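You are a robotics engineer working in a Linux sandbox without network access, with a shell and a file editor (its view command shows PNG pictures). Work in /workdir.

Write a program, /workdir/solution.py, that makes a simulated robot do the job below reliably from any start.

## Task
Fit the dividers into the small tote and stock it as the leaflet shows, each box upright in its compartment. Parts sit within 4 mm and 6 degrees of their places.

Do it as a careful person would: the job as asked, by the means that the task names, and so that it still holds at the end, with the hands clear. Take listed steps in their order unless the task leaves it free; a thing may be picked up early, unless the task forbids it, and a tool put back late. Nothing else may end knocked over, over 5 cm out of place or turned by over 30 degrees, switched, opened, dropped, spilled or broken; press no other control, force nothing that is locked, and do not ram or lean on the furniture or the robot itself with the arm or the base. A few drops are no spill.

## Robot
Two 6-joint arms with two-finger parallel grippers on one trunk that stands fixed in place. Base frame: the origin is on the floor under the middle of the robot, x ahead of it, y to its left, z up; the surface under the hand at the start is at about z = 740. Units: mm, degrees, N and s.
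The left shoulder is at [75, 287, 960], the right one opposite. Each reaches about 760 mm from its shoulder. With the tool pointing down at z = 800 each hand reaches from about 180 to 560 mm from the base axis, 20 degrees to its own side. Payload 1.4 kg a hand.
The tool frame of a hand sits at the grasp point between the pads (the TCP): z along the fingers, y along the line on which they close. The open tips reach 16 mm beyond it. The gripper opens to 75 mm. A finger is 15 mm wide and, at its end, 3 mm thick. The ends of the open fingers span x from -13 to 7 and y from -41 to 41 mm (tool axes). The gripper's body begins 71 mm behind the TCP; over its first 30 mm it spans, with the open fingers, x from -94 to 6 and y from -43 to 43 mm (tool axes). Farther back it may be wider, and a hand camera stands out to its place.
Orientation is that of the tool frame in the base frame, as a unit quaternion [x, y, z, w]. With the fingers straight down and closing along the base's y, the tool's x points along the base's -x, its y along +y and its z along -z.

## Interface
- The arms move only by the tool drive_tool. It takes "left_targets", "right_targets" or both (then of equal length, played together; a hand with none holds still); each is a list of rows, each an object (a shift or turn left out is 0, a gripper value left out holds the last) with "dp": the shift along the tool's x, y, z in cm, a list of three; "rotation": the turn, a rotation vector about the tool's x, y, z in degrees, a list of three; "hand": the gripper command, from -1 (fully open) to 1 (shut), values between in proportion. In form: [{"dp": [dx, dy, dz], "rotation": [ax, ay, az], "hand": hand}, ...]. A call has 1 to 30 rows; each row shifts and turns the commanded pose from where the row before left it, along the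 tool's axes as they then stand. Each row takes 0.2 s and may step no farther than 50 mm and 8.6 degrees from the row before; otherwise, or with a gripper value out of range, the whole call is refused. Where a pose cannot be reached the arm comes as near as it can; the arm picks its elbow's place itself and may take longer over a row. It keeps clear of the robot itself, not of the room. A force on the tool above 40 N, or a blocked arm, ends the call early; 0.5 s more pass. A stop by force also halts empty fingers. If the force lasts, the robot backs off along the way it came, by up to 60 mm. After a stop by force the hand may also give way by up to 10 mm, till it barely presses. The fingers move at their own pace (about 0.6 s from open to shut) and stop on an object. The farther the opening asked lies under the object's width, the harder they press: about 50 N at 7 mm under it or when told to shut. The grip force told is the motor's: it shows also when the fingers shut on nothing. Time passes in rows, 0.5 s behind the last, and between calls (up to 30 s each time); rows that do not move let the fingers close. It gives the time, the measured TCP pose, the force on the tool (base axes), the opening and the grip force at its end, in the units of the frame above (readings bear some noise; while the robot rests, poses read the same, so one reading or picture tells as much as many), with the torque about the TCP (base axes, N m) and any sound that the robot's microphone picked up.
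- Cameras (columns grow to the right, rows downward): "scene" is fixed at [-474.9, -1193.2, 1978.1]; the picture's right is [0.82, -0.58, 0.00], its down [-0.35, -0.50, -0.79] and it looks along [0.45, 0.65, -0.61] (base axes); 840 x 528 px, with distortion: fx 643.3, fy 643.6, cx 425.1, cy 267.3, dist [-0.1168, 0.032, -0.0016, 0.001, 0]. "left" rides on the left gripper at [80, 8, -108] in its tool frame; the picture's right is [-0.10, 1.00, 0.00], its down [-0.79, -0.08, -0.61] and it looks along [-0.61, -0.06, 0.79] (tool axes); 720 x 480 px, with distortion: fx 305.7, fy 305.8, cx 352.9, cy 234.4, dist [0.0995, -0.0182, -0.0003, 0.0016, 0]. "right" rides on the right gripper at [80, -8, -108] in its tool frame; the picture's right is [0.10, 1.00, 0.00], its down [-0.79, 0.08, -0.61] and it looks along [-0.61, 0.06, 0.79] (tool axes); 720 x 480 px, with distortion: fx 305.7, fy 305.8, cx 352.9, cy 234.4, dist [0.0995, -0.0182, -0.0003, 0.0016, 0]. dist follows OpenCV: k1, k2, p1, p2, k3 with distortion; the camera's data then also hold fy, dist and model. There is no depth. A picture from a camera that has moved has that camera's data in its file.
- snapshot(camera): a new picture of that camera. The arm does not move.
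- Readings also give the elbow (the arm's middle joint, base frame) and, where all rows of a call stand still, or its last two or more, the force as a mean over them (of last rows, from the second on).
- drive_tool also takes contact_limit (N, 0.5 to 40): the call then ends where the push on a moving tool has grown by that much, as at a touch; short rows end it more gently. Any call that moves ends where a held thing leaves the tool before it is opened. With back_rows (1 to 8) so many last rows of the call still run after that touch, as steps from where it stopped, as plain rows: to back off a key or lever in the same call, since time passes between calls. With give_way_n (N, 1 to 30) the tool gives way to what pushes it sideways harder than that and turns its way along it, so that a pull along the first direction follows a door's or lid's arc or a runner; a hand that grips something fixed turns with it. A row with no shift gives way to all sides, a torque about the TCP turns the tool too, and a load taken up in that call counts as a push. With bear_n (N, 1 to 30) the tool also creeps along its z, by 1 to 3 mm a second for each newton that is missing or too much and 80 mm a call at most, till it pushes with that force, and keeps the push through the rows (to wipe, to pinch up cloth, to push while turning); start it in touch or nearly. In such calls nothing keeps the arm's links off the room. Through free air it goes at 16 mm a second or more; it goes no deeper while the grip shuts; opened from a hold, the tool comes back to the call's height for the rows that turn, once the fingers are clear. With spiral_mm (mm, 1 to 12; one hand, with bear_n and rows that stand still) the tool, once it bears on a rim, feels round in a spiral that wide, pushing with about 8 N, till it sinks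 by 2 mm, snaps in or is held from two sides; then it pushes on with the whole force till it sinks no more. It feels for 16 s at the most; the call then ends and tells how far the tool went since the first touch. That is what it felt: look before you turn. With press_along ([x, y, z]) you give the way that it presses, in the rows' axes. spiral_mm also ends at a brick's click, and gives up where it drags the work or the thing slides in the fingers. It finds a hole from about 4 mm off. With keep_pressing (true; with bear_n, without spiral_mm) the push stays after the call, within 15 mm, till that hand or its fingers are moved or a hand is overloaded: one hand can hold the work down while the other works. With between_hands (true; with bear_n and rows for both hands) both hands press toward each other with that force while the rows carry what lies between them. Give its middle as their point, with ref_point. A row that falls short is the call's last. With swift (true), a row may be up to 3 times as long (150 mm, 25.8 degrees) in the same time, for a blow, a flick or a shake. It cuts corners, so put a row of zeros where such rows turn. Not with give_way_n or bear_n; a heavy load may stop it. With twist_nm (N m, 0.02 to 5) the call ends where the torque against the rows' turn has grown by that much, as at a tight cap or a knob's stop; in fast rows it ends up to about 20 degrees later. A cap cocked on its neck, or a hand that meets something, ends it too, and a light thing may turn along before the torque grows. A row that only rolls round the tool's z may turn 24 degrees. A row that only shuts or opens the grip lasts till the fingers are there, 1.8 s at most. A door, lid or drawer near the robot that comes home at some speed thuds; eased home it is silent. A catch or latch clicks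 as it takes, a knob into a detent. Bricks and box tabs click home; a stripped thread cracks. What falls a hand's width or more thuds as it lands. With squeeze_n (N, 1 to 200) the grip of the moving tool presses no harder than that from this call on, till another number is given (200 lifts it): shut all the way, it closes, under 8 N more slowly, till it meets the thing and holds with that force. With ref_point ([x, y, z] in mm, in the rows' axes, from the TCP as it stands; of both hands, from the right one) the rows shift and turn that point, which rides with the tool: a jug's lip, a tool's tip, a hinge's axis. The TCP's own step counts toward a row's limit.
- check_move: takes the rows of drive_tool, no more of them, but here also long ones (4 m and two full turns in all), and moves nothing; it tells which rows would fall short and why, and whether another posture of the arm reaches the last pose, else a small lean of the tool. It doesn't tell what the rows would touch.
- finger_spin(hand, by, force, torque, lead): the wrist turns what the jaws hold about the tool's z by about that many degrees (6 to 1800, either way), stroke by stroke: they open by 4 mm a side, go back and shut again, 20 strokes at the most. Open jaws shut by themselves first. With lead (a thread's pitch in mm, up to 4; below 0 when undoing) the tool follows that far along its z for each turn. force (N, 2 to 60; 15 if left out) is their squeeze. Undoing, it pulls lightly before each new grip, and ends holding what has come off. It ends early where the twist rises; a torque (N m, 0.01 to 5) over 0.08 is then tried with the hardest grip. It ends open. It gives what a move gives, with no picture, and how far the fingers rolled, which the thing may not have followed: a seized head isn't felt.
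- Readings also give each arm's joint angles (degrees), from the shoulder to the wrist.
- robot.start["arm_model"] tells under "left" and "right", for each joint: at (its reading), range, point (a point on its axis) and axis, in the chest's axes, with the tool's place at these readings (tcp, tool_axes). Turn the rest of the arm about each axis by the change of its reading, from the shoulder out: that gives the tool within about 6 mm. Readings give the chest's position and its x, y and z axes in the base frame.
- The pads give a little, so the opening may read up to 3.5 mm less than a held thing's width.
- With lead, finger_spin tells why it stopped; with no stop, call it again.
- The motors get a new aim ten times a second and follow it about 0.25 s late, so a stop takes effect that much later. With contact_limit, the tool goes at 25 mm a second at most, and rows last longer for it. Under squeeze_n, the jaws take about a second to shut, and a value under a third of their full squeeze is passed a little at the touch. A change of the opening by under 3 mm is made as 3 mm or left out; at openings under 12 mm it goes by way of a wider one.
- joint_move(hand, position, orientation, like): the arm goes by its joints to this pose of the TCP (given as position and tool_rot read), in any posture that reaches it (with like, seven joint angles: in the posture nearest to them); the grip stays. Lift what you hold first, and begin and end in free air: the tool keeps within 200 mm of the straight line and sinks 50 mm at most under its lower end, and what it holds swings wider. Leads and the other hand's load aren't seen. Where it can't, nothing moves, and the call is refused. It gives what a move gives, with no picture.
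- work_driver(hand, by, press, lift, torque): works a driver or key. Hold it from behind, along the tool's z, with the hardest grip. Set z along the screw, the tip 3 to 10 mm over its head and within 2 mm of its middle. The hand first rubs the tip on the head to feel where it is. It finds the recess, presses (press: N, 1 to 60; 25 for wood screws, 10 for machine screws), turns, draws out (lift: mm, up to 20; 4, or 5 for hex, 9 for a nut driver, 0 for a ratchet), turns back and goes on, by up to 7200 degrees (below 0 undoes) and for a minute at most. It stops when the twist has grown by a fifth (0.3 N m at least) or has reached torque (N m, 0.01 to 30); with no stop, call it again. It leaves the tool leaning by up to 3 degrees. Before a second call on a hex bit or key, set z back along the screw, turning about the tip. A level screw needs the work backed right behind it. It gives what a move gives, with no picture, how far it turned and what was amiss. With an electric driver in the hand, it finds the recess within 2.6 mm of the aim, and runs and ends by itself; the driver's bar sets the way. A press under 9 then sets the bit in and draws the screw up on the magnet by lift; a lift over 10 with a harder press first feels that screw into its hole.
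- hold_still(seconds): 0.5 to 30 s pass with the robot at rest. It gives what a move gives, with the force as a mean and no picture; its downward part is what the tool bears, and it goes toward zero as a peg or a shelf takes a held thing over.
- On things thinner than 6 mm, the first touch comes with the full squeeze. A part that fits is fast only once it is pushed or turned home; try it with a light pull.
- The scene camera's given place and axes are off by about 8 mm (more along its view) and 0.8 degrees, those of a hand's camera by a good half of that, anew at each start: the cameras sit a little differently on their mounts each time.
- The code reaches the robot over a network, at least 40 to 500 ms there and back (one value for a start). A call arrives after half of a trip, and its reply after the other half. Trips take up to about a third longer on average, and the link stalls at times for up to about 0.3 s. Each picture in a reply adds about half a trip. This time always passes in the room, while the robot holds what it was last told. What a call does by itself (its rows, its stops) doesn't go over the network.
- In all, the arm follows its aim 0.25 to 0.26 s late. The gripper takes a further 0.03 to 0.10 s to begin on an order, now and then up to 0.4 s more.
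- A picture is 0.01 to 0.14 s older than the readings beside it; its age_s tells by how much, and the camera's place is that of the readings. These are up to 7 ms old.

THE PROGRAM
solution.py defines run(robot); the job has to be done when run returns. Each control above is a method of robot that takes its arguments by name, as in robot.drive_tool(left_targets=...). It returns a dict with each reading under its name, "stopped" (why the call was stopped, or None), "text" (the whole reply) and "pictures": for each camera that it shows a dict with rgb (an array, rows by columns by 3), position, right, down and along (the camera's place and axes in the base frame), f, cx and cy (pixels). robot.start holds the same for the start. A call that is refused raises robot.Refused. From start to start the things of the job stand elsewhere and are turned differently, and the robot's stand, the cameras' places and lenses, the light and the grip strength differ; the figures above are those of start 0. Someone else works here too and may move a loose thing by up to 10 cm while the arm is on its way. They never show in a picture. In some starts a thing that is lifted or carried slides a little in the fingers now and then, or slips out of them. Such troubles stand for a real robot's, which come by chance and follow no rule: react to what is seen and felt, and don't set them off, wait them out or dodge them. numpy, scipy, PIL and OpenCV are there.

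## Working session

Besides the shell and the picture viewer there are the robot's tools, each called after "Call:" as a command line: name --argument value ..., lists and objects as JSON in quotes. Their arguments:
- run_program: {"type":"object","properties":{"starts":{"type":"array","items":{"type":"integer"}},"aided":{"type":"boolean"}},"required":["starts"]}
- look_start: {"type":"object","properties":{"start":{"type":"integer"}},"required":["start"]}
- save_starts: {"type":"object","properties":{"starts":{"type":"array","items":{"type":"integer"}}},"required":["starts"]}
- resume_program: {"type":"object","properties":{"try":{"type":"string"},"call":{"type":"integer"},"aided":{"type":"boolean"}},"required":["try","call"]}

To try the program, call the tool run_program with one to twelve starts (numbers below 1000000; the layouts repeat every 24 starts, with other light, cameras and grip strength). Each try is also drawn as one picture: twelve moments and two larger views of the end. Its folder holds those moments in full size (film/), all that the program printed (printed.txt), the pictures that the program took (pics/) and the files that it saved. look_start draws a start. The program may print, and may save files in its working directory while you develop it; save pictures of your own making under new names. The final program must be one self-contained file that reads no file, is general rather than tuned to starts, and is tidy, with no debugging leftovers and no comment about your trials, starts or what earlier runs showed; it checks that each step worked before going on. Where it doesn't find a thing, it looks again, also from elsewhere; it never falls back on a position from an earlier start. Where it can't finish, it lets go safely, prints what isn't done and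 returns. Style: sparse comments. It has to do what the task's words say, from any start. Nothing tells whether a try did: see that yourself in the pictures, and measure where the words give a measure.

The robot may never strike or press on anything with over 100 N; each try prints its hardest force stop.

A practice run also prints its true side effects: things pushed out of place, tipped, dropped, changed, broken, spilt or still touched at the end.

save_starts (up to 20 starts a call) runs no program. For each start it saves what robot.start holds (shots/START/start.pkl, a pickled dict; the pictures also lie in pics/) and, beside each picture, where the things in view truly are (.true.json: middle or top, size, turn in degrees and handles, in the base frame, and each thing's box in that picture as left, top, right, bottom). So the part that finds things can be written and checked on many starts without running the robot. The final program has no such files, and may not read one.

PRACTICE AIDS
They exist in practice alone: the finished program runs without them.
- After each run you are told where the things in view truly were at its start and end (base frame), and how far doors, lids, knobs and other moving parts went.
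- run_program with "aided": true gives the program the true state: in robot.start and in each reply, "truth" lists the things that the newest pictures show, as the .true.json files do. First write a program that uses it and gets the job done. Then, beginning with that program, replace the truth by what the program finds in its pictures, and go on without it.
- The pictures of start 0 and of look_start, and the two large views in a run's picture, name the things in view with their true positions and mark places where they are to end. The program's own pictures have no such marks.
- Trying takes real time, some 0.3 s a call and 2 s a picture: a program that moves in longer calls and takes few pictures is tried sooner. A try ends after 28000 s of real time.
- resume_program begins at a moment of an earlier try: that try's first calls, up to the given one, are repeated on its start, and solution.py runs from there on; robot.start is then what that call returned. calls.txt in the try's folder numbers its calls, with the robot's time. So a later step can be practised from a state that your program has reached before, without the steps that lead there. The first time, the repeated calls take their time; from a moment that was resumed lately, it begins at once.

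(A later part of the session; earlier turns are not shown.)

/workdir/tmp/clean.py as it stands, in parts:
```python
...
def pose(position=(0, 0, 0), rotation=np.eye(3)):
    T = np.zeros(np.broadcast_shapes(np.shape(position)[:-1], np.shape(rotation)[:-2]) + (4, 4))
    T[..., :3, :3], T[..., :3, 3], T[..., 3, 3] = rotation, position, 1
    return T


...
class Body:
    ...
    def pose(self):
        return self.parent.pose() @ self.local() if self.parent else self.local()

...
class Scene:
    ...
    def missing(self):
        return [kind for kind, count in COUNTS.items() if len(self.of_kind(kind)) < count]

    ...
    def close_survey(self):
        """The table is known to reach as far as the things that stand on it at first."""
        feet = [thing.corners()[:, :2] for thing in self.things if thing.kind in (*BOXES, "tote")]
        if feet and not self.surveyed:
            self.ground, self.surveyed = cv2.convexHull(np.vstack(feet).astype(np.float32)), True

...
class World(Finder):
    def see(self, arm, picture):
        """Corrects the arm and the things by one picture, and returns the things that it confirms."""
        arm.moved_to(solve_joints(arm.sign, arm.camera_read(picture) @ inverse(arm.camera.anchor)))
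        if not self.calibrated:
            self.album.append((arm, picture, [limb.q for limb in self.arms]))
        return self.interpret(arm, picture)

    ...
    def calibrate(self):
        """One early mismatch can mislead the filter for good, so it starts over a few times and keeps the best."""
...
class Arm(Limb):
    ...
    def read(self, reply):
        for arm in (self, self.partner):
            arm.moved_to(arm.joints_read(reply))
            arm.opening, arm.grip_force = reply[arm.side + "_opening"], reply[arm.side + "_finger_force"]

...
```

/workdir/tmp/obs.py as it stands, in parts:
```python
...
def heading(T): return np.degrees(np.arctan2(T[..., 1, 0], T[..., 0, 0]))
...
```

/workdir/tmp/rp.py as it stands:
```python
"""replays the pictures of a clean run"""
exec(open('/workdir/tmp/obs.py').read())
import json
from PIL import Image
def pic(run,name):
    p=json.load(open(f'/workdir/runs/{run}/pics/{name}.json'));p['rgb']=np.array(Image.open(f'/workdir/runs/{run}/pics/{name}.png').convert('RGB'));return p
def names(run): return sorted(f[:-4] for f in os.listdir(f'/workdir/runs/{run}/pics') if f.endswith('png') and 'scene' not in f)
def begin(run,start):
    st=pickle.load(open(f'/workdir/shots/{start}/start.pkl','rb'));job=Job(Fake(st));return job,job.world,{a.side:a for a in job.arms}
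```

```bash
cd /workdir; cat mod/j_do.py
```

```text
# ---------------------------------------------------------------- handling

RIM = 35 - FLOOR


class Handler(Planner):
    def steer(self, arm, target, error, tries, watchers=(), leash=10, free=True):
        """Corrects the tool toward target() until the pictures put error() at 1 or less; False if it stays far off."""
        def astray():
            return norm((target() - arm.pose())[:3, 3]) > leash

        for _ in range(tries):
            for _ in range(2):
                if error() > 0.8 and not astray():
                    arm.settle(target(), free)
            for watcher in (*watchers, arm):
                self.look(watcher)
            note("steer", round(error(), 2), to_twist(inverse(target()) @ arm.pose()))
            if error() <= 1 or astray():
                break
        return error() < 2.5 and not astray()

    def widest(self, arm, thing, T, tool):
        """The widest opening that leaves the fingers some room beside the thing at T, and that room."""
        openings = openings_for(thing.kind, inverse(T) @ tool)
        rooms = arm.clearance([arm.reach(tool)] * len(openings), self.obstacles(but=[thing]), openings,
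                              between=thing.solids(T))
        return openings[np.argmax(np.minimum(rooms, 4) > min(rooms.max(), 4) - 0.3)], rooms.max()

    @staticmethod
    def grips(arm, thing):
        """Whether the fingers press on something as wide as the thing."""
        facing = abs(arm.pose()[:3, 1] @ thing.pose()[:3, :3])
        width = 2 * thing.shape.half[np.argmax(facing)]
        widest = 2 * thing.shape.half @ facing if thing.kind in BOXES else width
        return arm.grip_force > 2 and (width - 5 < arm.opening < widest + 3 if width > 10 else 0.8 < arm.opening < 3.2)

    def holding(self, arm):
        return arm.held is not None and self.grips(arm, arm.held)

    def approach(self, arm, thing, grasp):
        """Brings the open fingers round a thing."""
        kind, planned = thing.kind, thing.pose()

        def target(off=0):
            strayed = norm(to_twist(inverse(planned) @ thing.pose()))
            if thing not in self.world.of_kind(kind) or strayed > (25 if thing.held else 8):
                raise Mishap(f"the {thing.name} is not where it was")
            return pose(off * way_out(thing.pose() @ grasp)) @ thing.pose() @ grasp

        def error():
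            return max(abs(to_twist(inverse(target()) @ arm.pose())) / (3, 1.8, 2.5, 1.2, 1.5, 1.2))

        arm.set_opening(self.widest(arm, thing, planned, target())[0])
        tool = target()
        self.setbacks.append((arm, tool))  # until the hand has got there
        self.travel(arm, arm.reach(arm.raised(tool, max(CRUISE - tool[2, 3], 45) + 20 * thing.held, way_out(tool))))
        if not self.find(arm, thing):
            if not thing.held:
                self.world.lose(thing)
            raise Mishap(f"the {thing.name} is not seen at its place")
        self.setbacks.pop()
        if self.widest(arm, thing, thing.pose(), target())[1] < -1 - 4 * thing.fallen:
            raise Mishap(f"there is no room to take the {thing.name}")
        arm.glide(target(28))
        self.look(arm)
        arm.glide(target())
        if not self.steer(arm, target, error, 3, leash=12):
            self.setbacks.append((arm, target()))
            raise Mishap(f"the fingers do not get round the {thing.name}")

    def grip(self, arm, thing, grasp):
        self.approach(arm, thing, grasp)
        seen = inverse(arm.pose()) @ thing.pose()
        arm.set_opening(0, squeeze_n=20 if arm.opening > 50 else 200)
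        note("grip", arm.opening)
        if not self.grips(arm, thing):
            self.setbacks.append((arm, arm.pose()))
            raise Mishap(f"the {thing.name} is not in the grip")
        self.world.take_up(arm, thing, seen)

    def check_hold(self, arm):
        """Finds in pictures how the load sits in the fingers; the other hand's camera helps out if need be."""
        thing = arm.held
        if arm.askew > 2 and arm.opening < 52.8:
            self.world.square_up(arm, thing.local())
        for slack, helped in (((1.5, 1.5, 0.15), False), ((3, 3, 0.3), False), ((0, 0), True), ((8, 8, 0.5), True)):
            if not self.holding(arm):
                break
            thing.loosen(thing.leeway(*slack))
            arm.doubt(0.5 * (slack[0] > 3))
            seen = thing in (self.inspect(thing.corners(), [arm.partner]) if helped else self.look(arm))
            note("hold", arm.opening, to_twist(inverse(thing.local())), helped)
            if helped:
                self.park(arm.partner)
            if seen:
                return
        raise Mishap(f"the {thing.name} has slipped")

    def check_tote(self, arm):
        """Makes sure of the tote before a load goes down into it."""
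        if not self.in_view(self.world.tote):
            before, seen = self.world.tote.pose(), self.inspect_tote(arm.partner)
            note("CHECK tote", self.world.tote in seen)
            self.park(arm.partner)
            if self.world.tote not in seen or norm(to_twist(inverse(before) @ self.world.tote.pose())) > 6:
                raise Mishap("the tote is not where it was")

    @staticmethod
    def lift_clear(arm):
        """Lifts the load until it clears everything that stands on the table."""
        arm.lift(max(TABLE + 112 - arm.held.corners()[:, 2].min(), 0))

    def hoist(self, arm):
        self.lift_clear(arm)
        self.check_hold(arm)

    def let_go(self, arm, T):
        opening = self.widest(arm, arm.held, T, arm.pose())[0]
        self.world.set_free(arm, T)
        arm.set_opening(opening)
        arm.withdraw()
        self.look(arm)

    def facing(self, arm, goal):
        """The like turn of a goal that suits the arm's present hold best, or None."""
        thing = arm.held
        cost = self.strain(arm, thing, goal, inverse(thing.local())[None], 80, least=-2)[0]
        return goal @ turns_of(thing.kind)[np.argmin(cost)] if cost.min() < np.inf else None

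    def follower(self, goal):
        """A function that gives the goal, which moves with the tote if it lies in it."""
        local = inverse(self.world.tote.pose()) @ goal
        return (lambda: self.world.tote.pose() @ local) if self.world.over_tote(goal[:3, 3]) else (lambda: goal)

    def set_box(self, arm, goal, from_above=True):
        box, place = arm.held, self.follower(goal)

        def tool(rise):
            return shift(z=rise) @ place() @ inverse(box.local())

        def miss(rise):
            """The twist from the place to the box, along the table's axes."""
            middle = pose(place()[:3, 3])
            return to_twist(inverse(shift(z=rise) @ middle) @ box.pose() @ inverse(place()) @ middle)

        def stage(rise, tolerance, tries, speed, leash=10):
            arm.glide(tool(rise), speed)
            box.loosen(box.leeway(0.4, 0.4, 0.04))
            if not self.steer(arm, lambda: tool(rise), lambda: max(abs(miss(rise)) / tolerance), tries, leash=leash):
                raise Mishap(f"the {box.name} does not go down to its place")

        if from_above:
            hover = arm.raised(tool(RIM + 14), 32)
            self.travel(arm, arm.reach(hover))
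            arm.settle(hover)
            self.check_hold(arm)
            if self.world.over_tote(goal[:3, 3]):
                self.check_tote(arm)
            stage(RIM + 7, (2, 2, 3, 1.5, 1.5, 2), 4, 15, leash=25)
            if self.world.over_tote(goal[:3, 3]):
                self.check_tote(arm)
            stage(RIM - 18, (2.5, 2.5, 4, 1.5, 1.5, 2), 2, 6)
        stage(3.5, (1, 1.2, 2, 1, 1, 1.5), 4, 12)
        note("down", miss(0))
        self.let_go(arm, pose(place()[:3, 3]) @ from_twist(miss(0) * ON_TABLE) @ pose(rotation=place()[:3, :3]))
        note("SET", misfit(box.kind, box.pose(), place()))

    def watch(self, arm, place):
        """Brings the other hand's camera to where it sees both ends of the divider and of its place."""
        divider, watcher = arm.held, arm.partner
        half = divider.shape.half[0]
        marks = apply(place, np.vstack([grid((-half, half), [0], RIM + np.array([-22, 8, 38])),
                                        grid((-half - 6, half + 6), (-25, 25), [38])]))

        def worth(eyes, visible):
            sight = eyes - marks.mean(0)
            return visible.mean(1) ** 6 * (1 - norm(sight) / 800) * (0.4 + abs(sight @ place[:3, 1]) / norm(sight))

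        sweep = np.vstack([arm.bulk(), arm.bulk(arm.reach(place @ inverse(divider.local())))])
        self.travel(watcher, self.viewpoint(watcher, marks, worth, (150, 380), sweep, 8000)[0])
        divider.loosen(divider.leeway(1, 1, 0.15))
        if not self.find(watcher, divider):
            raise Mishap(f"the {divider.name} is not seen over the tote")

    def insert(self, arm, goal):
        """Tips one end of a divider in, slides it to the wall, levels it and lowers it home."""
        divider, watcher, place = arm.held, arm.partner, self.follower(goal)
        half, tip = divider.shape.half[0], 7 if divider.kind == "long" else 11
        above = (RIM + 5 + tip, tip, -2)

        def tipped(end, rise, dip=0, slide=0):
            return place() @ shift(end * slide, 0, rise - 30) @ turn(Y, end * np.degrees(dip / half)) @ shift(z=30)

        def ease(end):
            outward = end * place()[:3, 0] @ unit(place()[:3, 3] - arm.stand.anchor[:3, 3])
            return min(joint_margin(arm.joints_for(tipped(end, *above) @ inverse(divider.local()))), 8) + 2 * outward

        low = max((-1, 1), key=ease)

        def tool(*where):
            return tipped(low, *where) @ inverse(divider.local())

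        def ends(*where):
            """Where the two bottom corners are from their places, the low one first."""
            corners = np.array([[low * half, 0, -30], [-low * half, 0, -30]])
            misses = apply(divider.pose(), corners) - apply(tipped(low, *where), corners)
            return misses @ place()[:3, :3] * [low, 1, 1]

        def go(*where, free=False):
            arm.glide(tool(*where), 8, free=free)
            self.world.jostle()
            divider.loosen((0.4, 0.2, 0.4, 0.2, 0.4, 0.1))

        def stage(where, tolerance, tries, free=False):
            go(*where, free=free)
            arrived = self.steer(arm, lambda: tool(*where), lambda: (abs(ends(*where)) / tolerance).max(),
                                 tries, [watcher], 25 if free else 11, free)
            note("ends", where, ends(*where).ravel())
            if not arrived or not self.in_view(self.world.tote):
                raise Mishap(f"the {divider.name} does not go into its slots")

        self.travel(arm, arm.reach(arm.raised(tool(*above), 18)))
        self.check_hold(arm)
        self.check_tote(arm)
        self.watch(arm, place())
        stage(above, (1.2, 1.5, 2.5), 5, free=True)
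        for press in (2.5, 4, 6):
            stage((RIM + 1, tip, -2), (1.8, 2, 3), 2)
            stage((RIM + 1, tip, 0.5), (1.5, 1.5, 2.5), 2)
            go(RIM - 12, 0, press)
            self.look(watcher)
            self.look(arm)
            note("level", press, ends(RIM - 12).ravel())
            if ends(RIM - 12)[:, 2].max() < 6:
                break
            go(RIM + 3, tip)
        else:
            raise Mishap(f"the {divider.name} stays on the rim")
        stage((36, 0, 0), (4, 1.5, 4), 2)
        stage((12, 0, 0), (4, 3, 4), 2)
        stage((-2, 0, 0), (4, 3, 3.5), 2)
        note("home", ends(0).ravel())
        self.let_go(arm, divider.pose())
        self.look(watcher)
        note("SEATED", ends(0).ravel())

    def hand_over(self, giver, goal):
        """Passes a divider to the other arm, and returns that."""
        divider, taker = giver.held, giver.partner
        self.park(taker)
        offer, grasp = self.plan_handover(giver, goal)
        note("HANDOVER", offer, to_twist(grasp))
        self.travel(giver, offer)
        self.check_hold(giver)
        self.grip(taker, divider, grasp)
        giver.set_opening(min(giver.opening + 24, 75))
        giver.withdraw()
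        self.park(giver)
        return taker

    def drag(self, move):
        """Moves a stand over the table by one of its dividers."""
        arm, divider, start = move.arm, move.thing, move.thing.pose()
        riders = [thing for thing in self.world.in_stand(divider.kind) if thing is not divider]
        self.take(move)
        before = divider.pose()
        try:
            goal = move.goal @ inverse(start) @ arm.pose()
            arm.glide(goal, 4)
            arm.settle(goal)
        finally:
            twist = to_twist(inverse(start) @ divider.pose() @ inverse(before) @ start) * ON_TABLE
            D = start @ from_twist(twist) @ inverse(start)
            note("dragged", twist, to_twist(inverse(start) @ move.goal))
            for rider in riders:
                rider.attach(None, D @ rider.pose(), (3, 3, 0.1, 0.05, 0.05, 3))
            place, half = self.world.stands[divider.kind]
            self.world.stands[divider.kind] = D @ place, half
            self.let_go(arm, D @ start)

    def take(self, move):
        self.park(move.arm.partner)
        self.grip(move.arm, move.thing, move.grasp)

    def nudge(self, move):
        """Sets a box right within its compartment."""
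        self.take(move)
        self.set_box(move.arm, nearest_turn(move.thing.kind, move.thing.pose(), move.goal), from_above=False)

    def deliver(self, thing, place, handover=False):
        """Brings a held thing to place(), with a few tries."""
        for tries_left in (2, 1, 0):
            try:
                self.hoist(thing.parent)
                for _ in range(3 * (thing.kind in DIVIDERS)):
                    if handover or self.facing(thing.parent, place()) is None:
                        self.hoist(self.hand_over(thing.parent, place()))
                        handover = False
                goal = self.facing(thing.parent, place())
                if goal is None:
                    raise Mishap(f"the {thing.name} cannot be brought to its place in this hold")
                return (self.set_box if thing.kind in BOXES else self.insert)(thing.parent, goal)
            except Mishap:
                note("RETRY", _tb.format_exc().splitlines()[-1])
                if not (tries_left and thing.held and self.holding(thing.parent)):
                    raise
                self.clear(thing.parent.partner)

    def carry(self, move):
        self.errand = self.follower(move.goal)
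        self.take(move)
        self.deliver(move.thing, self.errand, move.handover)

    def resting_place(self, arm):
        """A free spot of the table on which the held box can be set."""
        box, near = arm.held, arm.pose()[:2, 3] * [0.7, 1]
        for spot in (*self.free_spots(box, near), *self.free_spots(box, near, lying=True)):
            goal = self.facing(arm, spot)
            if goal is not None:
                return goal
        raise Mishap(f"there is no place to put the {box.name} down")

    def put_down(self, arm):
        """Sets a box that could not be delivered on the table; roughly, if its hold stays in doubt."""
        box, goal = arm.held, self.resting_place(arm)
        try:
            self.deliver(box, lambda: goal)
        except Mishap:
            if not self.holding(arm):
                raise
            self.lift_clear(arm)
            self.focus = goal = self.resting_place(arm)
            tool = shift(z=5) @ goal @ inverse(box.local())
            self.travel(arm, arm.reach(arm.raised(tool, 100)))
            arm.glide(tool, 6, free=False)
            self.let_go(arm, goal)
            self.world.lose(box)

    def clear(self, arm):
        """Opens a hand that bears no load, and takes it away from what it touched."""
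        if arm.grip_force > 2:
            arm.set_opening(min(arm.opening + 16, 75))
        load = arm.partner.held
        if arm.pose()[2, 3] < CRUISE or load and gap(arm.pose()[:3, 3], load.solids()) < 30:
            arm.withdraw()


# ---------------------------------------------------------------- the job

class Job(Handler):
    def __init__(self, robot):
        super().__init__(robot)
        self.drags, self.corrections, self.studied = collections.Counter(), collections.Counter(), set()
        self.inspected, self.focus = False, None

    def note_stands(self):
        for kind in DIVIDERS:
            poses = np.array([divider.pose() for divider in self.world.in_stand(kind)])
            if len(poses) == COUNTS[kind]:
                self.world.stands[kind] = (pose([*poses[:, :2, 3].mean(0), TABLE + 11], poses[0, :3, :3]),
                                           np.array([68, 22 * len(poses) - 8, 11]))

    def well_placed(self, slot, limit=2.1):
        thing = self.occupant(slot)
        if thing is None:
            return False
        twist = misfit(thing.kind, thing.pose(), self.place_of(slot))
        if thing.kind in BOXES:
            return norm(twist[:3]) < limit and norm(twist[3:]) < 1.5 * limit
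        return abs(twist[1]) < max(limit, 3.2) and twist[2] + abs(np.radians(twist[4])) * thing.shape.half[0] < 4

    def correct(self, slot):
        """Sets right what stands askew in a slot; False if there is nothing to do or it has been tried enough."""
        thing = self.occupant(slot)
        if thing is None or self.well_placed(slot) or self.corrections[thing] >= 3:
            return False
        self.corrections[thing] += 0.25
        for arm in sorted(self.arms, key=lambda arm: arm.sign * thing.pose()[1, 3]):
            self.park(arm.partner)
            self.inspect(apply(thing.pose(), thing.shape.half * CORNERS[1::2] * [1, 1, 1.1]), [arm])
            if thing is not self.occupant(slot) or self.well_placed(slot):
                return True
        self.corrections[thing] += 0.75
        self.focus, move = thing.pose(), self.best_move(thing, self.place_of(slot), {})
        note("CORRECT", thing.kind, move.cost, misfit(thing.kind, thing.pose(), move.goal))
        if move.arm:
            (self.nudge if thing.kind in BOXES else self.carry)(move)
        return True

    def fill(self, slots):
        kind = slots[0][0]
        move = self.plan_drag(kind, slots) if kind in self.world.stands and self.drags[kind] < 3 else NO_MOVE
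        if move.arm:
            note("DRAG", kind, move.arm.side, move.cost, to_twist(move.grasp), move.goal[:3, 3])
            self.focus = move.thing.pose()
            self.drag(move)
            self.drags[kind] += 1
            return
        move = self.plan(slots)
        if not move.arm:
            wanted = [thing for thing in self.loose() if thing.kind in dict(slots)]
            self.focus = RNG.choice([self.world.tote, *wanted]).pose()
            raise Mishap(f"no way is found to bring the next {name_of(kind)} to its place")
        note("MOVE", move.thing.kind, move.arm.side, move.cost, to_twist(move.grasp), to_twist(move.thing.pose()), move.goal[:3, 3], move.handover)
        self.focus = move.thing.pose()
        self.carry(move)

    def study(self, thing):
        """Looks at a fallen thing from several sides, to learn how it lies and which end is its top."""
        self.studied.add(thing)
        for look in range(4):
            if thing in self.world.things and (look < 1 or thing.top_proof < 8):
                self.inspect(thing.corners())

    def advance(self):
        """Does the next thing; False when nothing is left to do."""
        if self.world.missing() or not self.world.surveyed:
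            self.survey()
            if self.world.missing():
                raise Mishap("not found: " + ", ".join(map(name_of, self.world.missing())))
        for thing in self.world.things:
            if thing.fallen and thing not in self.studied:
                self.study(thing)
                return True
        self.note_stands()
        for step in STEPS:
            empty = [slot for slot in step if not self.occupant(slot)]
            if not any(map(self.correct, step)):
                if not empty:
                    continue
                self.fill(empty)
            self.inspected = False
            return True
        if self.inspected:
            return False
        for arm in self.arms:
            self.park(arm.partner)
            self.inspect_tote(arm)
        self.inspected = True
        return True

    def recover(self):
        """Empties the hands, takes them clear and looks at the place of the mishap."""
        for arm in self.arms:
            if arm.held and not self.holding(arm):
                self.focus = arm.held.pose()
                self.world.lose(arm.held)
                arm.held = None
                self.look(arm)
            if not arm.held:
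                self.clear(arm)
        for arm in self.arms:
            if arm.held and arm.held.kind in BOXES:
                self.put_down(arm)
            elif arm.held:
                self.deliver(arm.held, self.errand, handover=True)
        if self.focus is not None:
            middle, self.focus = self.focus[:3, 3] * [1, 1, 0], None
            self.inspect(middle + grid((-90, 90), (-90, 90), [TABLE + 40]), ranges=(250, 400))

    def wind_up(self):
        """Lowers and lets go what is still held, and takes both arms clear."""
        for arm in sorted(self.arms, key=lambda arm: arm.held is not None):
            if self.holding(arm):
                with contextlib.suppress(Mishap):
                    arm.glide(shift(z=TABLE + 1 - arm.held.corners()[:, 2].min()) @ arm.pose(), 5, contact_limit=10)
            arm.held = None
            with contextlib.suppress(Mishap):
                self.clear(arm)
                self.park(arm)

    def do(self):
        for arm in self.arms:
            self.world.see(arm, self.robot.start["pictures"][arm.side])
        troubled, patience, best = False, 10, 0
        while patience > 0:
            try:
                if troubled:
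                    self.recover()
                troubled, patience = False, patience - 0.25
                if not self.advance():
                    break
                filled = sum(self.occupant(slot) is not None for slot in SLOTS)
                if filled > best:
                    patience, best = 10, filled
            except Exception as mishap:
                note("MISHAP", mishap, "" if isinstance(mishap, Mishap) else "BUG " + _tb.format_exc())
                print(mishap)
                troubled, patience = True, patience - 1
        self.wind_up()
        undone = [name_of(slot[0]) for slot in SLOTS if not (self.world.of_kind("tote") and self.well_placed(slot, 4))]
        print("Not in place: " + ", ".join(undone) if undone else "The tote is divided and stocked.")


def run(robot):
    Job(robot).do()
```

```bash
cd /workdir; cat mod/h_job.py; cat tmp/obs.py; cat runs/036_start240/printed.txt; cat runs/036_start240/calls.txt | cut -c1-200 | head -130
```

```text
# ---------------------------------------------------------------- going places and looking

def slab(top):
    """The space over the whole table up to that height."""
    return shift(520, 0, TABLE), np.array([400, 800, top - TABLE])


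class Cell:
    def __init__(self, robot):
        self.robot, state = robot, Filter(46)
        self.arms = [Arm(robot, state, side) for side in ("right", "left")]
        self.arms[0].partner, self.arms[1].partner = self.arms[::-1]
        self.world = World(state, self.arms)

    def obstacles(self, but=()):
        solids = self.world.solids(but=[*but, *(arm.held for arm in self.arms)])
        solids += [stand for kind, stand in self.world.stands.items() if kind not in but]
        if not self.world.surveyed:
            solids.append(slab(870))
        if not self.world.of_kind("leaflet"):
            solids.append((shift(800, 0, TABLE), np.array([200, 380, 280])))
        return solids

    def travel(self, arm, goal):
        """Goes to these joints, if it can above all that someone may have moved unseen."""
        solids, other = self.obstacles(), arm.partner.bulk()
        high = arm.clearance([arm.q, goal], [slab(828)], load=arm.load()).min() > 0
        way = high and arm.route(goal, [*solids, slab(828)], other) or arm.route(goal, solids, other)
        if not way:
            raise Mishap(f"no free way for the {arm.side} arm")
        arm.bias, arm.sees = arm.bias * 0.5, set()
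        arm.drive(way, 28 if arm.held else 42)
        if arm.rows_since_sync > 200:
            arm.resync()

    def park(self, arm):
        if abs(arm.aim - PARKED).max() > 1:
            self.travel(arm, PARKED)

    def look(self, arm):
        """Takes a picture, and returns the things that it shows where they are thought to be."""
        shares = self.world.see(arm, self.robot.snapshot(camera=arm.side)["pictures"][arm.side])
        arm.sees = {thing for thing, share in shares.items() if share > 0.6 - 0.05 * thing.held}
        return arm.sees

    def find(self, arm, thing):
        """Looks for a thing where it should be; if it is not seen, again with less trust in it and in the arm."""
        for slack in (0.3, 0.8, 0):
            if thing in self.look(arm):
                return True
            arm.doubt(slack)
            if thing in self.world.things:
                thing.loosen(thing.leeway(6 * slack, 6 * slack))
        return False

    def in_view(self, thing):
        return any(thing in arm.sees for arm in self.arms)

    def viewpoint(self, arm, targets, worth, ranges, other=None, count=3000):
        """Joints from which the camera has the best view; worth(eyes, visible) rates each candidate."""
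        azimuth, slant = RNG.uniform(-180, 180, count), RNG.uniform(5, 60, count)
        aims = targets[RNG.integers(len(targets), size=(count, 3))]
        aims = np.where(RNG.random((count, 1)) < 0.5, aims.mean(1), aims[:, 0])
        cameras = (pose(aims) @ turn(Z, azimuth) @ turn(X, 180 + slant) @ shift(z=-RNG.uniform(*ranges, count))
                   @ turn(Z, RNG.normal(0, 20, count)) @ turn(X, -RNG.uniform(15, 30, count)))
        joints = arm.joints_for(cameras @ inverse(arm.camera.local()))
        reached = joint_margin(joints) > 8
        joints, cameras = joints[reached], cameras[reached]
        other = arm.partner.bulk() if other is None else other
        eyes = cameras[:, :3, 3]
        covered = arm.lens.cover(arm.outline(arm.camera)[:3], 14, rim=16)
        visible = arm.lens.locate(apply(inverse(cameras), targets), covered)[1]
        visible &= ~hidden(eyes, targets, self.world.solids(but=[limb.held for limb in self.arms]))
        sight = targets - eyes[:, None]
        for *centre, radius in other[other[:, 3] > 4]:
            along = np.clip((sight * (centre - eyes[:, None])).sum(-1) / (sight ** 2).sum(-1), 0, 1)
            visible &= norm(eyes[:, None] + along[..., None] * sight - centre) > radius + 5
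        rating = worth(eyes, visible) * (1 - abs(joints - arm.q).max(1) / 900)
        order = np.argsort(-rating)
        for best in (order[k:k + 25] for k in range(0, len(order), 25)):
            roomy = arm.clearance(joints[best], self.obstacles(), load=arm.load(), other=other) > 25
            if roomy.any():
                return joints[best[roomy][0]], rating[best[roomy][0]], visible[best[roomy][0]]
        return arm.q, 0, np.zeros(len(targets), bool)

    def inspect(self, points, arms=None, ranges=(170, 400)):
        """Looks at these points, all in one picture if it can, with the arm that sees them best."""
        def worth(eyes, visible):
            return visible.mean(1) ** 4 * (1 - norm(eyes - points.mean(0)) / 1200)

        options = [(*self.viewpoint(arm, points, worth, ranges), arm) for arm in arms or self.arms]
        q, _, _, arm = max(options, key=lambda option: option[1])
        self.travel(arm, q)
        return self.look(arm)

    def inspect_tote(self, arm):
        return self.inspect(apply(self.world.tote.pose(), CORNERS[1::2] * [105, 155, 60]), [arm], (220, 400))

    def survey(self):
        """Looks over the table until everything has been seen."""
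        spots = grid(range(180, 830, 45), range(-680, 580, 45), [830])
        unseen = np.ones(len(spots))

        def in_range(eyes):
            return norm(spots - eyes[:, None]) < np.minimum(500, 1.7 * (eyes[:, 2:] - 830))

        for turn_number in range(30):
            arm = self.arms[turn_number // 4 % 2]
            if len(self.world.album) >= 10:
                self.world.calibrate()
            searching = self.world.calibrated
            if searching and not self.world.missing():
                break
            self.park(arm.partner)
            leads = [lead for lead in self.world.leads if lead[0] in self.world.missing()]
            if searching and turn_number % 2 == 0 and leads:
                kind, T = leads[-1 - turn_number // 2 % len(leads)]
                self.inspect(apply(T, 1.15 * SHAPES[kind].top), ranges=(220, 450))
                continue

            def worth(eyes, visible):
                return (visible * in_range(eyes)) @ unseen

            q, _, visible = self.viewpoint(arm, spots, worth, (260, 420))
            self.travel(arm, q)
            self.look(arm)
            unseen[visible & in_range(arm.camera.pose()[None, :3, 3])[0]] *= 0.3
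        self.world.close_survey()


"""Passive observer: feeds a recorded run to the present perception code."""
import sys,os,pickle,re,time,types,glob,warnings
os.environ['OMP_NUM_THREADS']='1';os.environ['OPENBLAS_NUM_THREADS']='1'
warnings.simplefilter('ignore')
exec(''.join(open(f).read() for f in sorted(glob.glob(os.environ.get('MOD','/workdir/mod')+'/[a-y]_*.py'))))
exec(open('/workdir/tmp/lib.py').read().split('\n',2)[2])
cv2.setNumThreads(1)
def note(*a): pass
def heading(T): return np.degrees(np.arctan2(T[..., 1, 0], T[..., 0, 0]))
class Fake:
    def __init__(s,start): s.start=start
def observe(run,upto=9999,seed=0,keep=0):
    global RNG
    RNG=np.random.default_rng(seed)
    d=pickle.load(open(f'/workdir/runs/{run}/log.pkl','rb'));log=open(f'/workdir/runs/{run}/log.txt').read()
    m=re.search(r'\[ *(\d+)\] (MOVE|DRAG)',log);sv=int(m[1]) if m else 9999
    job=Job(Fake(d['start']));w=job.world;A={a.side:a for a in job.arms};n=0
    def see(arm,pic,truth):
        nonlocal n
        n+=1;w.notes=[];t=time.time();sh=w.see(arm,pic)
        if n==10: w.calibrate()
        if n==sv: w.close_survey()
        return types.SimpleNamespace(n=n,job=job,w=w,arm=arm,sh=sh,truth=truth or [],pic=pic,dt=time.time()-t,sv=sv)
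    cf=f'/workdir/tmp/cache/{run}_{keep}.pkl';i0=0
    if keep and os.path.exists(cf):
        job,i0=pickle.load(open(cf,'rb'));w=job.world;A={a.side:a for a in job.arms};n=keep;w.__dict__.setdefault('dropped',{})
    else:
        for a in job.arms: yield see(a,d['start']['pictures'][a.side],d['start'].get('truth'))
    for i,(name,k,r) in enumerate(d['calls']):
        if i<i0: continue
        if keep and n==keep and not os.path.exists(cf): pickle.dump((job,i),open(cf,'wb'))
        if n>=upto: return
        if name=='snapshot': yield see(A[k['camera']],r['pictures'][k['camera']],r.get('truth'));continue
        if 'left_joint angles' not in r: continue
        arm=A[k.get('hand') or ('left' if 'left_targets' in k else 'right')];rows=k.get(arm.side+'_targets',[{}]);hand=rows[0].get('hand')
        T0,q0=arm.pose(),arm.q
        if hand is not None and hand<0.99 and arm.held:
            t=arm.held;T=t.pose()
            if t.kind in BOXES and T[2,2]>.9: T=shift(*T[:2,3],TABLE+t.shape.half[2]+4*w.over_tote(T[:3,3]).item())@turn(Z,heading(T))
            elif not w.over_tote(T[:3,3]): T=shift(*T[:2,3],776)@turn(Z,heading(T))
            if job.grips(arm,t) and hand!=0.3: w.set_free(arm,T)
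            else: w.lose(t);arm.held=None
        arm.read(r)
        if hand is not None and hand>=0.99 and w.things:
            t=min([t for t in w.things if t.kind not in('tote','leaflet')],key=lambda t:gap(T0[:3,3],t.solids()))
            if gap(T0[:3,3],t.solids())<12 and job.grips(arm,t): w.take_up(arm,t,inverse(T0)@t.pose())
        elif arm.held:
            t=arm.held
            if not job.grips(arm,t): w.lose(t);arm.held=None
            elif abs(arm.q-q0).max()>9: t.loosen(t.leeway(1.5,1.5,.15))
            elif abs(arm.q-q0).max()>.9:
                t.loosen(t.leeway(.4,.4,.1))
                if t.kind in DIVIDERS and w.of_kind('tote'): (w.jostle() if hasattr(w,'jostle') else w.tote.loosen((.7,.7,0,0,0,.3)))
def errors(o):
    """position errors of the things that the picture confirms, relative to the truth"""
    out={}
    for t,s in o.sh.items():
        c=[u for u in o.truth if NAMES.get(u['name'])==t.kind]
        if c: 
            u=min(c,key=lambda u:norm(t.pose()[:3,3]-u['centre']));out[t]=t.pose()[:3,3]-u['centre']
    return out
the long divider is not seen at its place
not found: long divider
not found: long divider
not found: long divider
not found: long divider
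not found: long divider
not found: long divider
not found: long divider
Not in place: long divider, short divider, short divider, short divider, blue box, blue box, pink box, red box, orange box, purple box, red box, orange box, purple box, green box, green box
1 5.4 s joint_move
2 7.3 s drive_tool
3 8.9 s joint_move
4 14.0 s drive_tool
5 14.4 s snapshot
6 20.1 s drive_tool
7 20.5 s snapshot
8 26.8 s drive_tool
9 27.2 s snapshot
10 32.5 s drive_tool
11 32.9 s snapshot
12 41.5 s drive_tool
13 46.7 s drive_tool
14 47.1 s snapshot
15 50.1 s drive_tool
16 50.5 s snapshot
17 54.3 s drive_tool
18 54.7 s snapshot
19 63.8 s drive_tool
20 65.2 s drive_tool
21 65.6 s snapshot
22 99.7 s drive_tool
23 101.3 s drive_tool
24 105.5 s drive_tool
25 105.8 s snapshot
26 112.0 s drive_tool
27 112.4 s snapshot
28 118.5 s drive_tool
29 118.9 s snapshot
30 121.0 s drive_tool
31 127.9 s drive_tool
32 131.2 s drive_tool
33 136.3 s drive_tool
34 137.8 s drive_tool
35 139.5 s drive_tool
36 140.9 s drive_tool
37 141.3 s snapshot
38 146.4 s drive_tool
39 148.8 s drive_tool
40 149.9 s joint_move
41 150.3 s snapshot
42 157.6 s drive_tool
43 158.0 s snapshot
44 164.2 s drive_tool
45 164.6 s snapshot
46 166.6 s drive_tool
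47 169.2 s drive_tool
48 169.5 s snapshot
49 174.8 s drive_tool
50 175.2 s snapshot
51 185.3 s drive_tool
52 185.7 s snapshot
53 193.2 s drive_tool
54 198.3 s drive_tool
55 198.6 s snapshot
56 200.1 s snapshot
57 207.4 s drive_tool
58 207.8 s snapshot
59 209.8 s snapshot
60 216.9 s drive_tool
61 222.0 s drive_tool
62 222.3 s snapshot
63 223.9 s snapshot
64 231.1 s drive_tool
65 231.4 s snapshot
66 232.9 s snapshot
67 240.3 s drive_tool
68 240.7 s snapshot
69 242.1 s snapshot
70 249.5 s drive_tool
71 249.9 s snapshot
72 251.1 s snapshot
73 258.0 s drive_tool
74 258.3 s snapshot
75 259.6 s snapshot
76 262.6 s drive_tool
77 264.2 s drive_tool
78 265.9 s drive_tool
79 266.3 s snapshot
80 268.3 s snapshot
81 277.8 s drive_tool
82 279.1 s drive_tool
83 282.0 s drive_tool
84 283.0 s joint_move
85 283.5 s snapshot
86 285.5 s snapshot
87 287.8 s snapshot
88 295.9 s drive_tool
89 296.3 s snapshot
90 306.2 s drive_tool
91 307.6 s drive_tool
92 308.0 s snapshot
93 314.1 s drive_tool
94 314.5 s snapshot
95 321.6 s drive_tool
96 322.0 s snapshot
97 328.5 s drive_tool
98 331.4 s drive_tool
99 331.7 s snapshot
100 341.7 s drive_tool
101 345.7 s drive_tool
102 346.0 s snapshot
103 352.4 s drive_tool
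104 356.5 s drive_tool
105 356.9 s snapshot
106 365.2 s drive_tool
107 365.6 s snapshot
108 375.0 s drive_tool
109 377.2 s drive_tool
110 377.6 s snapshot
111 384.4 s drive_tool
112 390.1 s drive_tool
113 391.2 s joint_move
114 391.6 s snapshot
115 400.3 s drive_tool
116 405.4 s drive_tool
117 405.9 s snapshot
118 410.6 s drive_tool
119 411.0 s snapshot
120 417.9 s drive_tool
121 419.0 s joint_move
122 419.5 s snapshot
123 426.5 s drive_tool
124 429.8 s drive_tool
125 430.1 s snapshot
126 436.1 s drive_tool
127 442.0 s drive_tool
128 442.5 s snapshot
129 448.6 s drive_tool
130 448.9 s snapshot
```

```bash
cd /workdir; cat > tmp/rp1.py <<'EOF'
exec(open('/workdir/tmp/rp.py').read())
np.set_printoptions(precision=1,suppress=True,linewidth=200)
run='036_start240'
job,w,A=begin(run,240)
ns=names(run);print(len(ns),ns[:60])
n=0
for nm in ns:
    k=int(nm[:3]);arm=A[nm[4:]]
    if k>34: break
    w.notes=[];sh=w.see(arm,pic(run,nm));n+=1
    if n==10: w.calibrate()
    print(nm,[(t.kind,round(s,2)) for t,s in sh.items()],w.missing())
for t in w.things: print(t.kind,t.pose()[:3,3],heading(t.pose()).round(1))
w.close_survey()
pickle.dump(job,open('tmp/cache/rp240.pkl','wb'))
EOF
time python tmp/rp1.py; cat shots/240/pics/*scene*.true.json | head -60
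```

```text
250 ['000_left', '000_right', '007_right', '010_right', '013_right', '016_right', '021_left', '023_left', '026_left', '030_left', '036_right', '039_right', '042_right', '052_right', '057_right', '060_right', '062_right', '066_right', '068_right', '071_left', '075_left', '076_right', '078_left', '079_right', '084_left', '085_right', '087_left', '088_right', '091_left', '092_right', '094_left', '095_right', '098_left', '099_right', '103_right', '104_left', '110_right', '111_right', '112_right', '115_right', '118_right', '121_right', '123_left', '127_right', '130_right', '134_left', '136_right', '140_left', '144_left', '148_right', '150_right', '153_right', '157_right', '160_left', '162_right', '166_left', '169_right', '172_right', '174_right', '176_right']
000_left [('red', 1)] ['tote', 'leaflet', 'long', 'short', 'blue', 'pink', 'red', 'orange', 'purple', 'green']
000_right [('purple', 1), ('purple', 1), ('blue', 1), ('orange', 1), ('orange', 1), ('red', 1), ('tote', 1)] ['leaflet', 'long', 'short', 'blue', 'pink', 'green']
007_right [('purple', np.float64(0.91)), ('purple', np.float64(0.98)), ('orange', np.float64(0.9)), ('orange', np.float64(0.86)), ('tote', np.float64(0.95)), ('green', 1), ('leaflet', 1)] ['long', 'short', 'blue', 'pink', 'green']
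010_right [('red', np.float64(0.93)), ('blue', np.float64(0.52)), ('tote', np.float64(0.98)), ('red', np.float64(0.99)), ('leaflet', np.float64(0.8)), ('short', 1), ('short', 1), ('short', 1)] ['long', 'blue', 'pink', 'green']
013_right [('purple', np.float64(1.0)), ('purple', np.float64(0.98)), ('orange', np.float64(0.72)), ('green', np.float64(0.98))] ['long', 'blue', 'pink', 'green']
016_right [('purple', np.float64(0.47)), ('purple', np.float64(0.81)), ('blue', np.float64(0.32)), ('orange', np.float64(0.9)), ('orange', np.float64(0.82)), ('tote', np.float64(0.98)), ('red', np.float64(0.94)), ('leaflet', np.float64(0.95)), ('short', np.float64(0.84)), ('short', np.float64(0.87)), ('short', np.float64(0.85)), ('blue', 1), ('pink', 1)] ['long', 'green']
021_left [('red', np.float64(0.82)), ('leaflet', np.float64(1.0))] ['long', 'green']
023_left [('red', np.float64(1.0)), ('tote', np.float64(0.98)), ('leaflet', np.float64(0.98)), ('short', np.float64(0.76)), ('short', np.float64(0.82)), ('short', np.float64(0.83)), ('blue', np.float64(0.9))] ['long', 'green']
026_left [('orange', np.float64(0.89)), ('orange', np.float64(0.96)), ('tote', np.float64(1.0)), ('red', np.float64(1.0)), ('short', np.float64(0.74)), ('short', np.float64(0.8)), ('short', np.float64(0.8)), ('pink', np.float64(1.0))] ['long', 'green']
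030_left [('purple', np.float64(0.93)), ('purple', np.float64(0.84)), ('orange', np.float64(0.93)), ('orange', np.float64(0.94)), ('tote', np.float64(1.0)), ('red', np.float64(1.0)), ('leaflet', np.float64(1.0)), ('blue', np.float64(0.98)), ('pink', np.float64(0.92)), ('green', 1), ('long', 1), ('long', 1)] []
red [275.5 448.1 786. ] 19.9
purple [ 552.5 -481.9  783. ] 73.2
purple [ 351.4 -419.4  783. ] 34.8
orange [ 433.4 -328.9  784. ] 2.1
orange [ 393.  -259.1  784. ] 86.4
tote [457.7 -42.4 775. ] -0.1
green [ 202.6 -410.6  782. ] -86.8
red [297.5 -74.2 786. ] -80.8
leaflet [609.7 -66.2 868. ] -2.8
short [448.6 261.9 776. ] -82.4
short [404.8 256.2 776. ] -82.4
short [361.1 250.1 776. ] -82.4
blue [632.9 239.4 788. ] 80.8
blue [ 208.  -235.4  788. ] -24.6
green [ 605.8 -360.1  782. ] -40.7
long [189.4 -34.1 776. ] 89.5
long [233.4 -34.6 776. ] -90.5
pink [ 288.1 -279.8  787. ] 86.8
{"time_s": 0.0, "things": [{"name": "small tote", "centre": [454.0, -41.0, 775.0], "size": [310.0, 210.0, 70.0], "yaw": 90.0, "tilt": 0, "foot_top_z": [740.0, 810.0], "box": [340, 148, 469, 266]}, {"name": "long divider", "centre": [186.0, -32.0, 776.0], "size": [292.0, 3.0, 60.0], "yaw": -91.0, "tilt": 0, "foot_top_z": [746.0, 806.0], "box": [420, 246, 502, 312]}, {"name": "long divider", "centre": [230.0, -33.0, 776.0], "size": [292.0, 3.0, 60.0], "yaw": -91.0, "tilt": 0, "foot_top_z": [746.0, 806.0], "box": [410, 234, 492, 300]}, {"name": "short divider", "centre": [358.0, 251.0, 776.0], "size": [192.0, 3.0, 60.0], "yaw": -82.0, "tilt": 0, "foot_top_z": [746.0, 806.0], "box": [317, 268, 371, 320]}, {"name": "short divider", "centre": [401.0, 257.0, 776.0], "size": [192.0, 3.0, 60.0], "yaw": -82.0, "tilt": 0, "foot_top_z": [746.0, 806.0], "box": [307, 257, 360, 309]}, {"name": "short divider",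 "centre": [445.0, 263.0, 776.0], "size": [192.0, 3.0, 60.0], "yaw": -82.0, "tilt": 0, "foot_top_z": [746.0, 806.0], "box": [296, 247, 350, 298]}, {"name": "candle bulb box", "centre": [204.0, -234.0, 788.0], "size": [52.0, 52.0, 96.0], "yaw": 155.0, "tilt": 0, "foot_top_z": [740.0, 836.0], "box": [497, 216, 525, 245]}, {"name": "candle bulb box", "centre": [629.0, 240.0, 788.0], "size": [52.0, 52.0, 96.0], "yaw": 171.0, "tilt": 0, "foot_top_z": [740.0, 836.0], "box": [276, 202, 309, 235]}, {"name": "gauze box", "centre": [285.0, -278.0, 787.0], "size": [52.0, 52.0, 94.0], "yaw": -3.0, "tilt": 0, "foot_top_z": [740.0, 834.0], "box": [490, 186, 519, 218]}, {"name": "loose tea box", "centre": [294.0, -73.0, 786.0], "size": [52.0, 52.0, 92.0], "yaw": -171.0, "tilt": 0, "foot_top_z": [740.0, 832.0], "box": [435, 225, 462, 257]}, {"name": "hand cream box", "centre": [430.0, -327.0, 784.0], "size": [52.0, 52.0, 88.0], "yaw": 92.0, "tilt": 0, "foot_top_z": [740.0, 828.0]}, {"name": "ear plug box", "centre": [549.0, -481.0, 783.0], "size": [52.0, 52.0, 86.0], "yaw": 164.0, "tilt": 0, "foot_top_z": [740.0, 826.0], "box": [488, 86, 510, 102]}, {"name": "loose tea box", "centre": [272.0, 449.0, 786.0], "size": [52.0, 52.0, 92.0], "yaw": -160.0, "tilt": 0, "foot_top_z": [740.0, 832.0], "box": [287, 349, 323, 375]}, {"name": "hand cream box", "centre": [389.0, -258.0, 784.0], "size": [52.0, 52.0, 88.0], "yaw": -94.0, "tilt": 0, "foot_top_z": [740.0, 828.0], "box": [464, 168, 490, 196]}, {"name": "ear plug box", "centre": [348.0, -418.0, 783.0], "size": [52.0, 52.0, 86.0], "yaw": 125.0, "tilt": 0, "foot_top_z": [740.0, 826.0], "box": [512, 148, 537, 176]}, {"name": "small battery box", "centre": [602.0, -359.0, 782.0], "size": [52.0, 52.0, 84.0], "yaw": -41.0, "tilt": 0, "foot_top_z":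 [740.0, 824.0], "box": [450, 97, 466, 104]}]}
real	1m51.007s
user	1m46.566s
sys	0m0.971s
```

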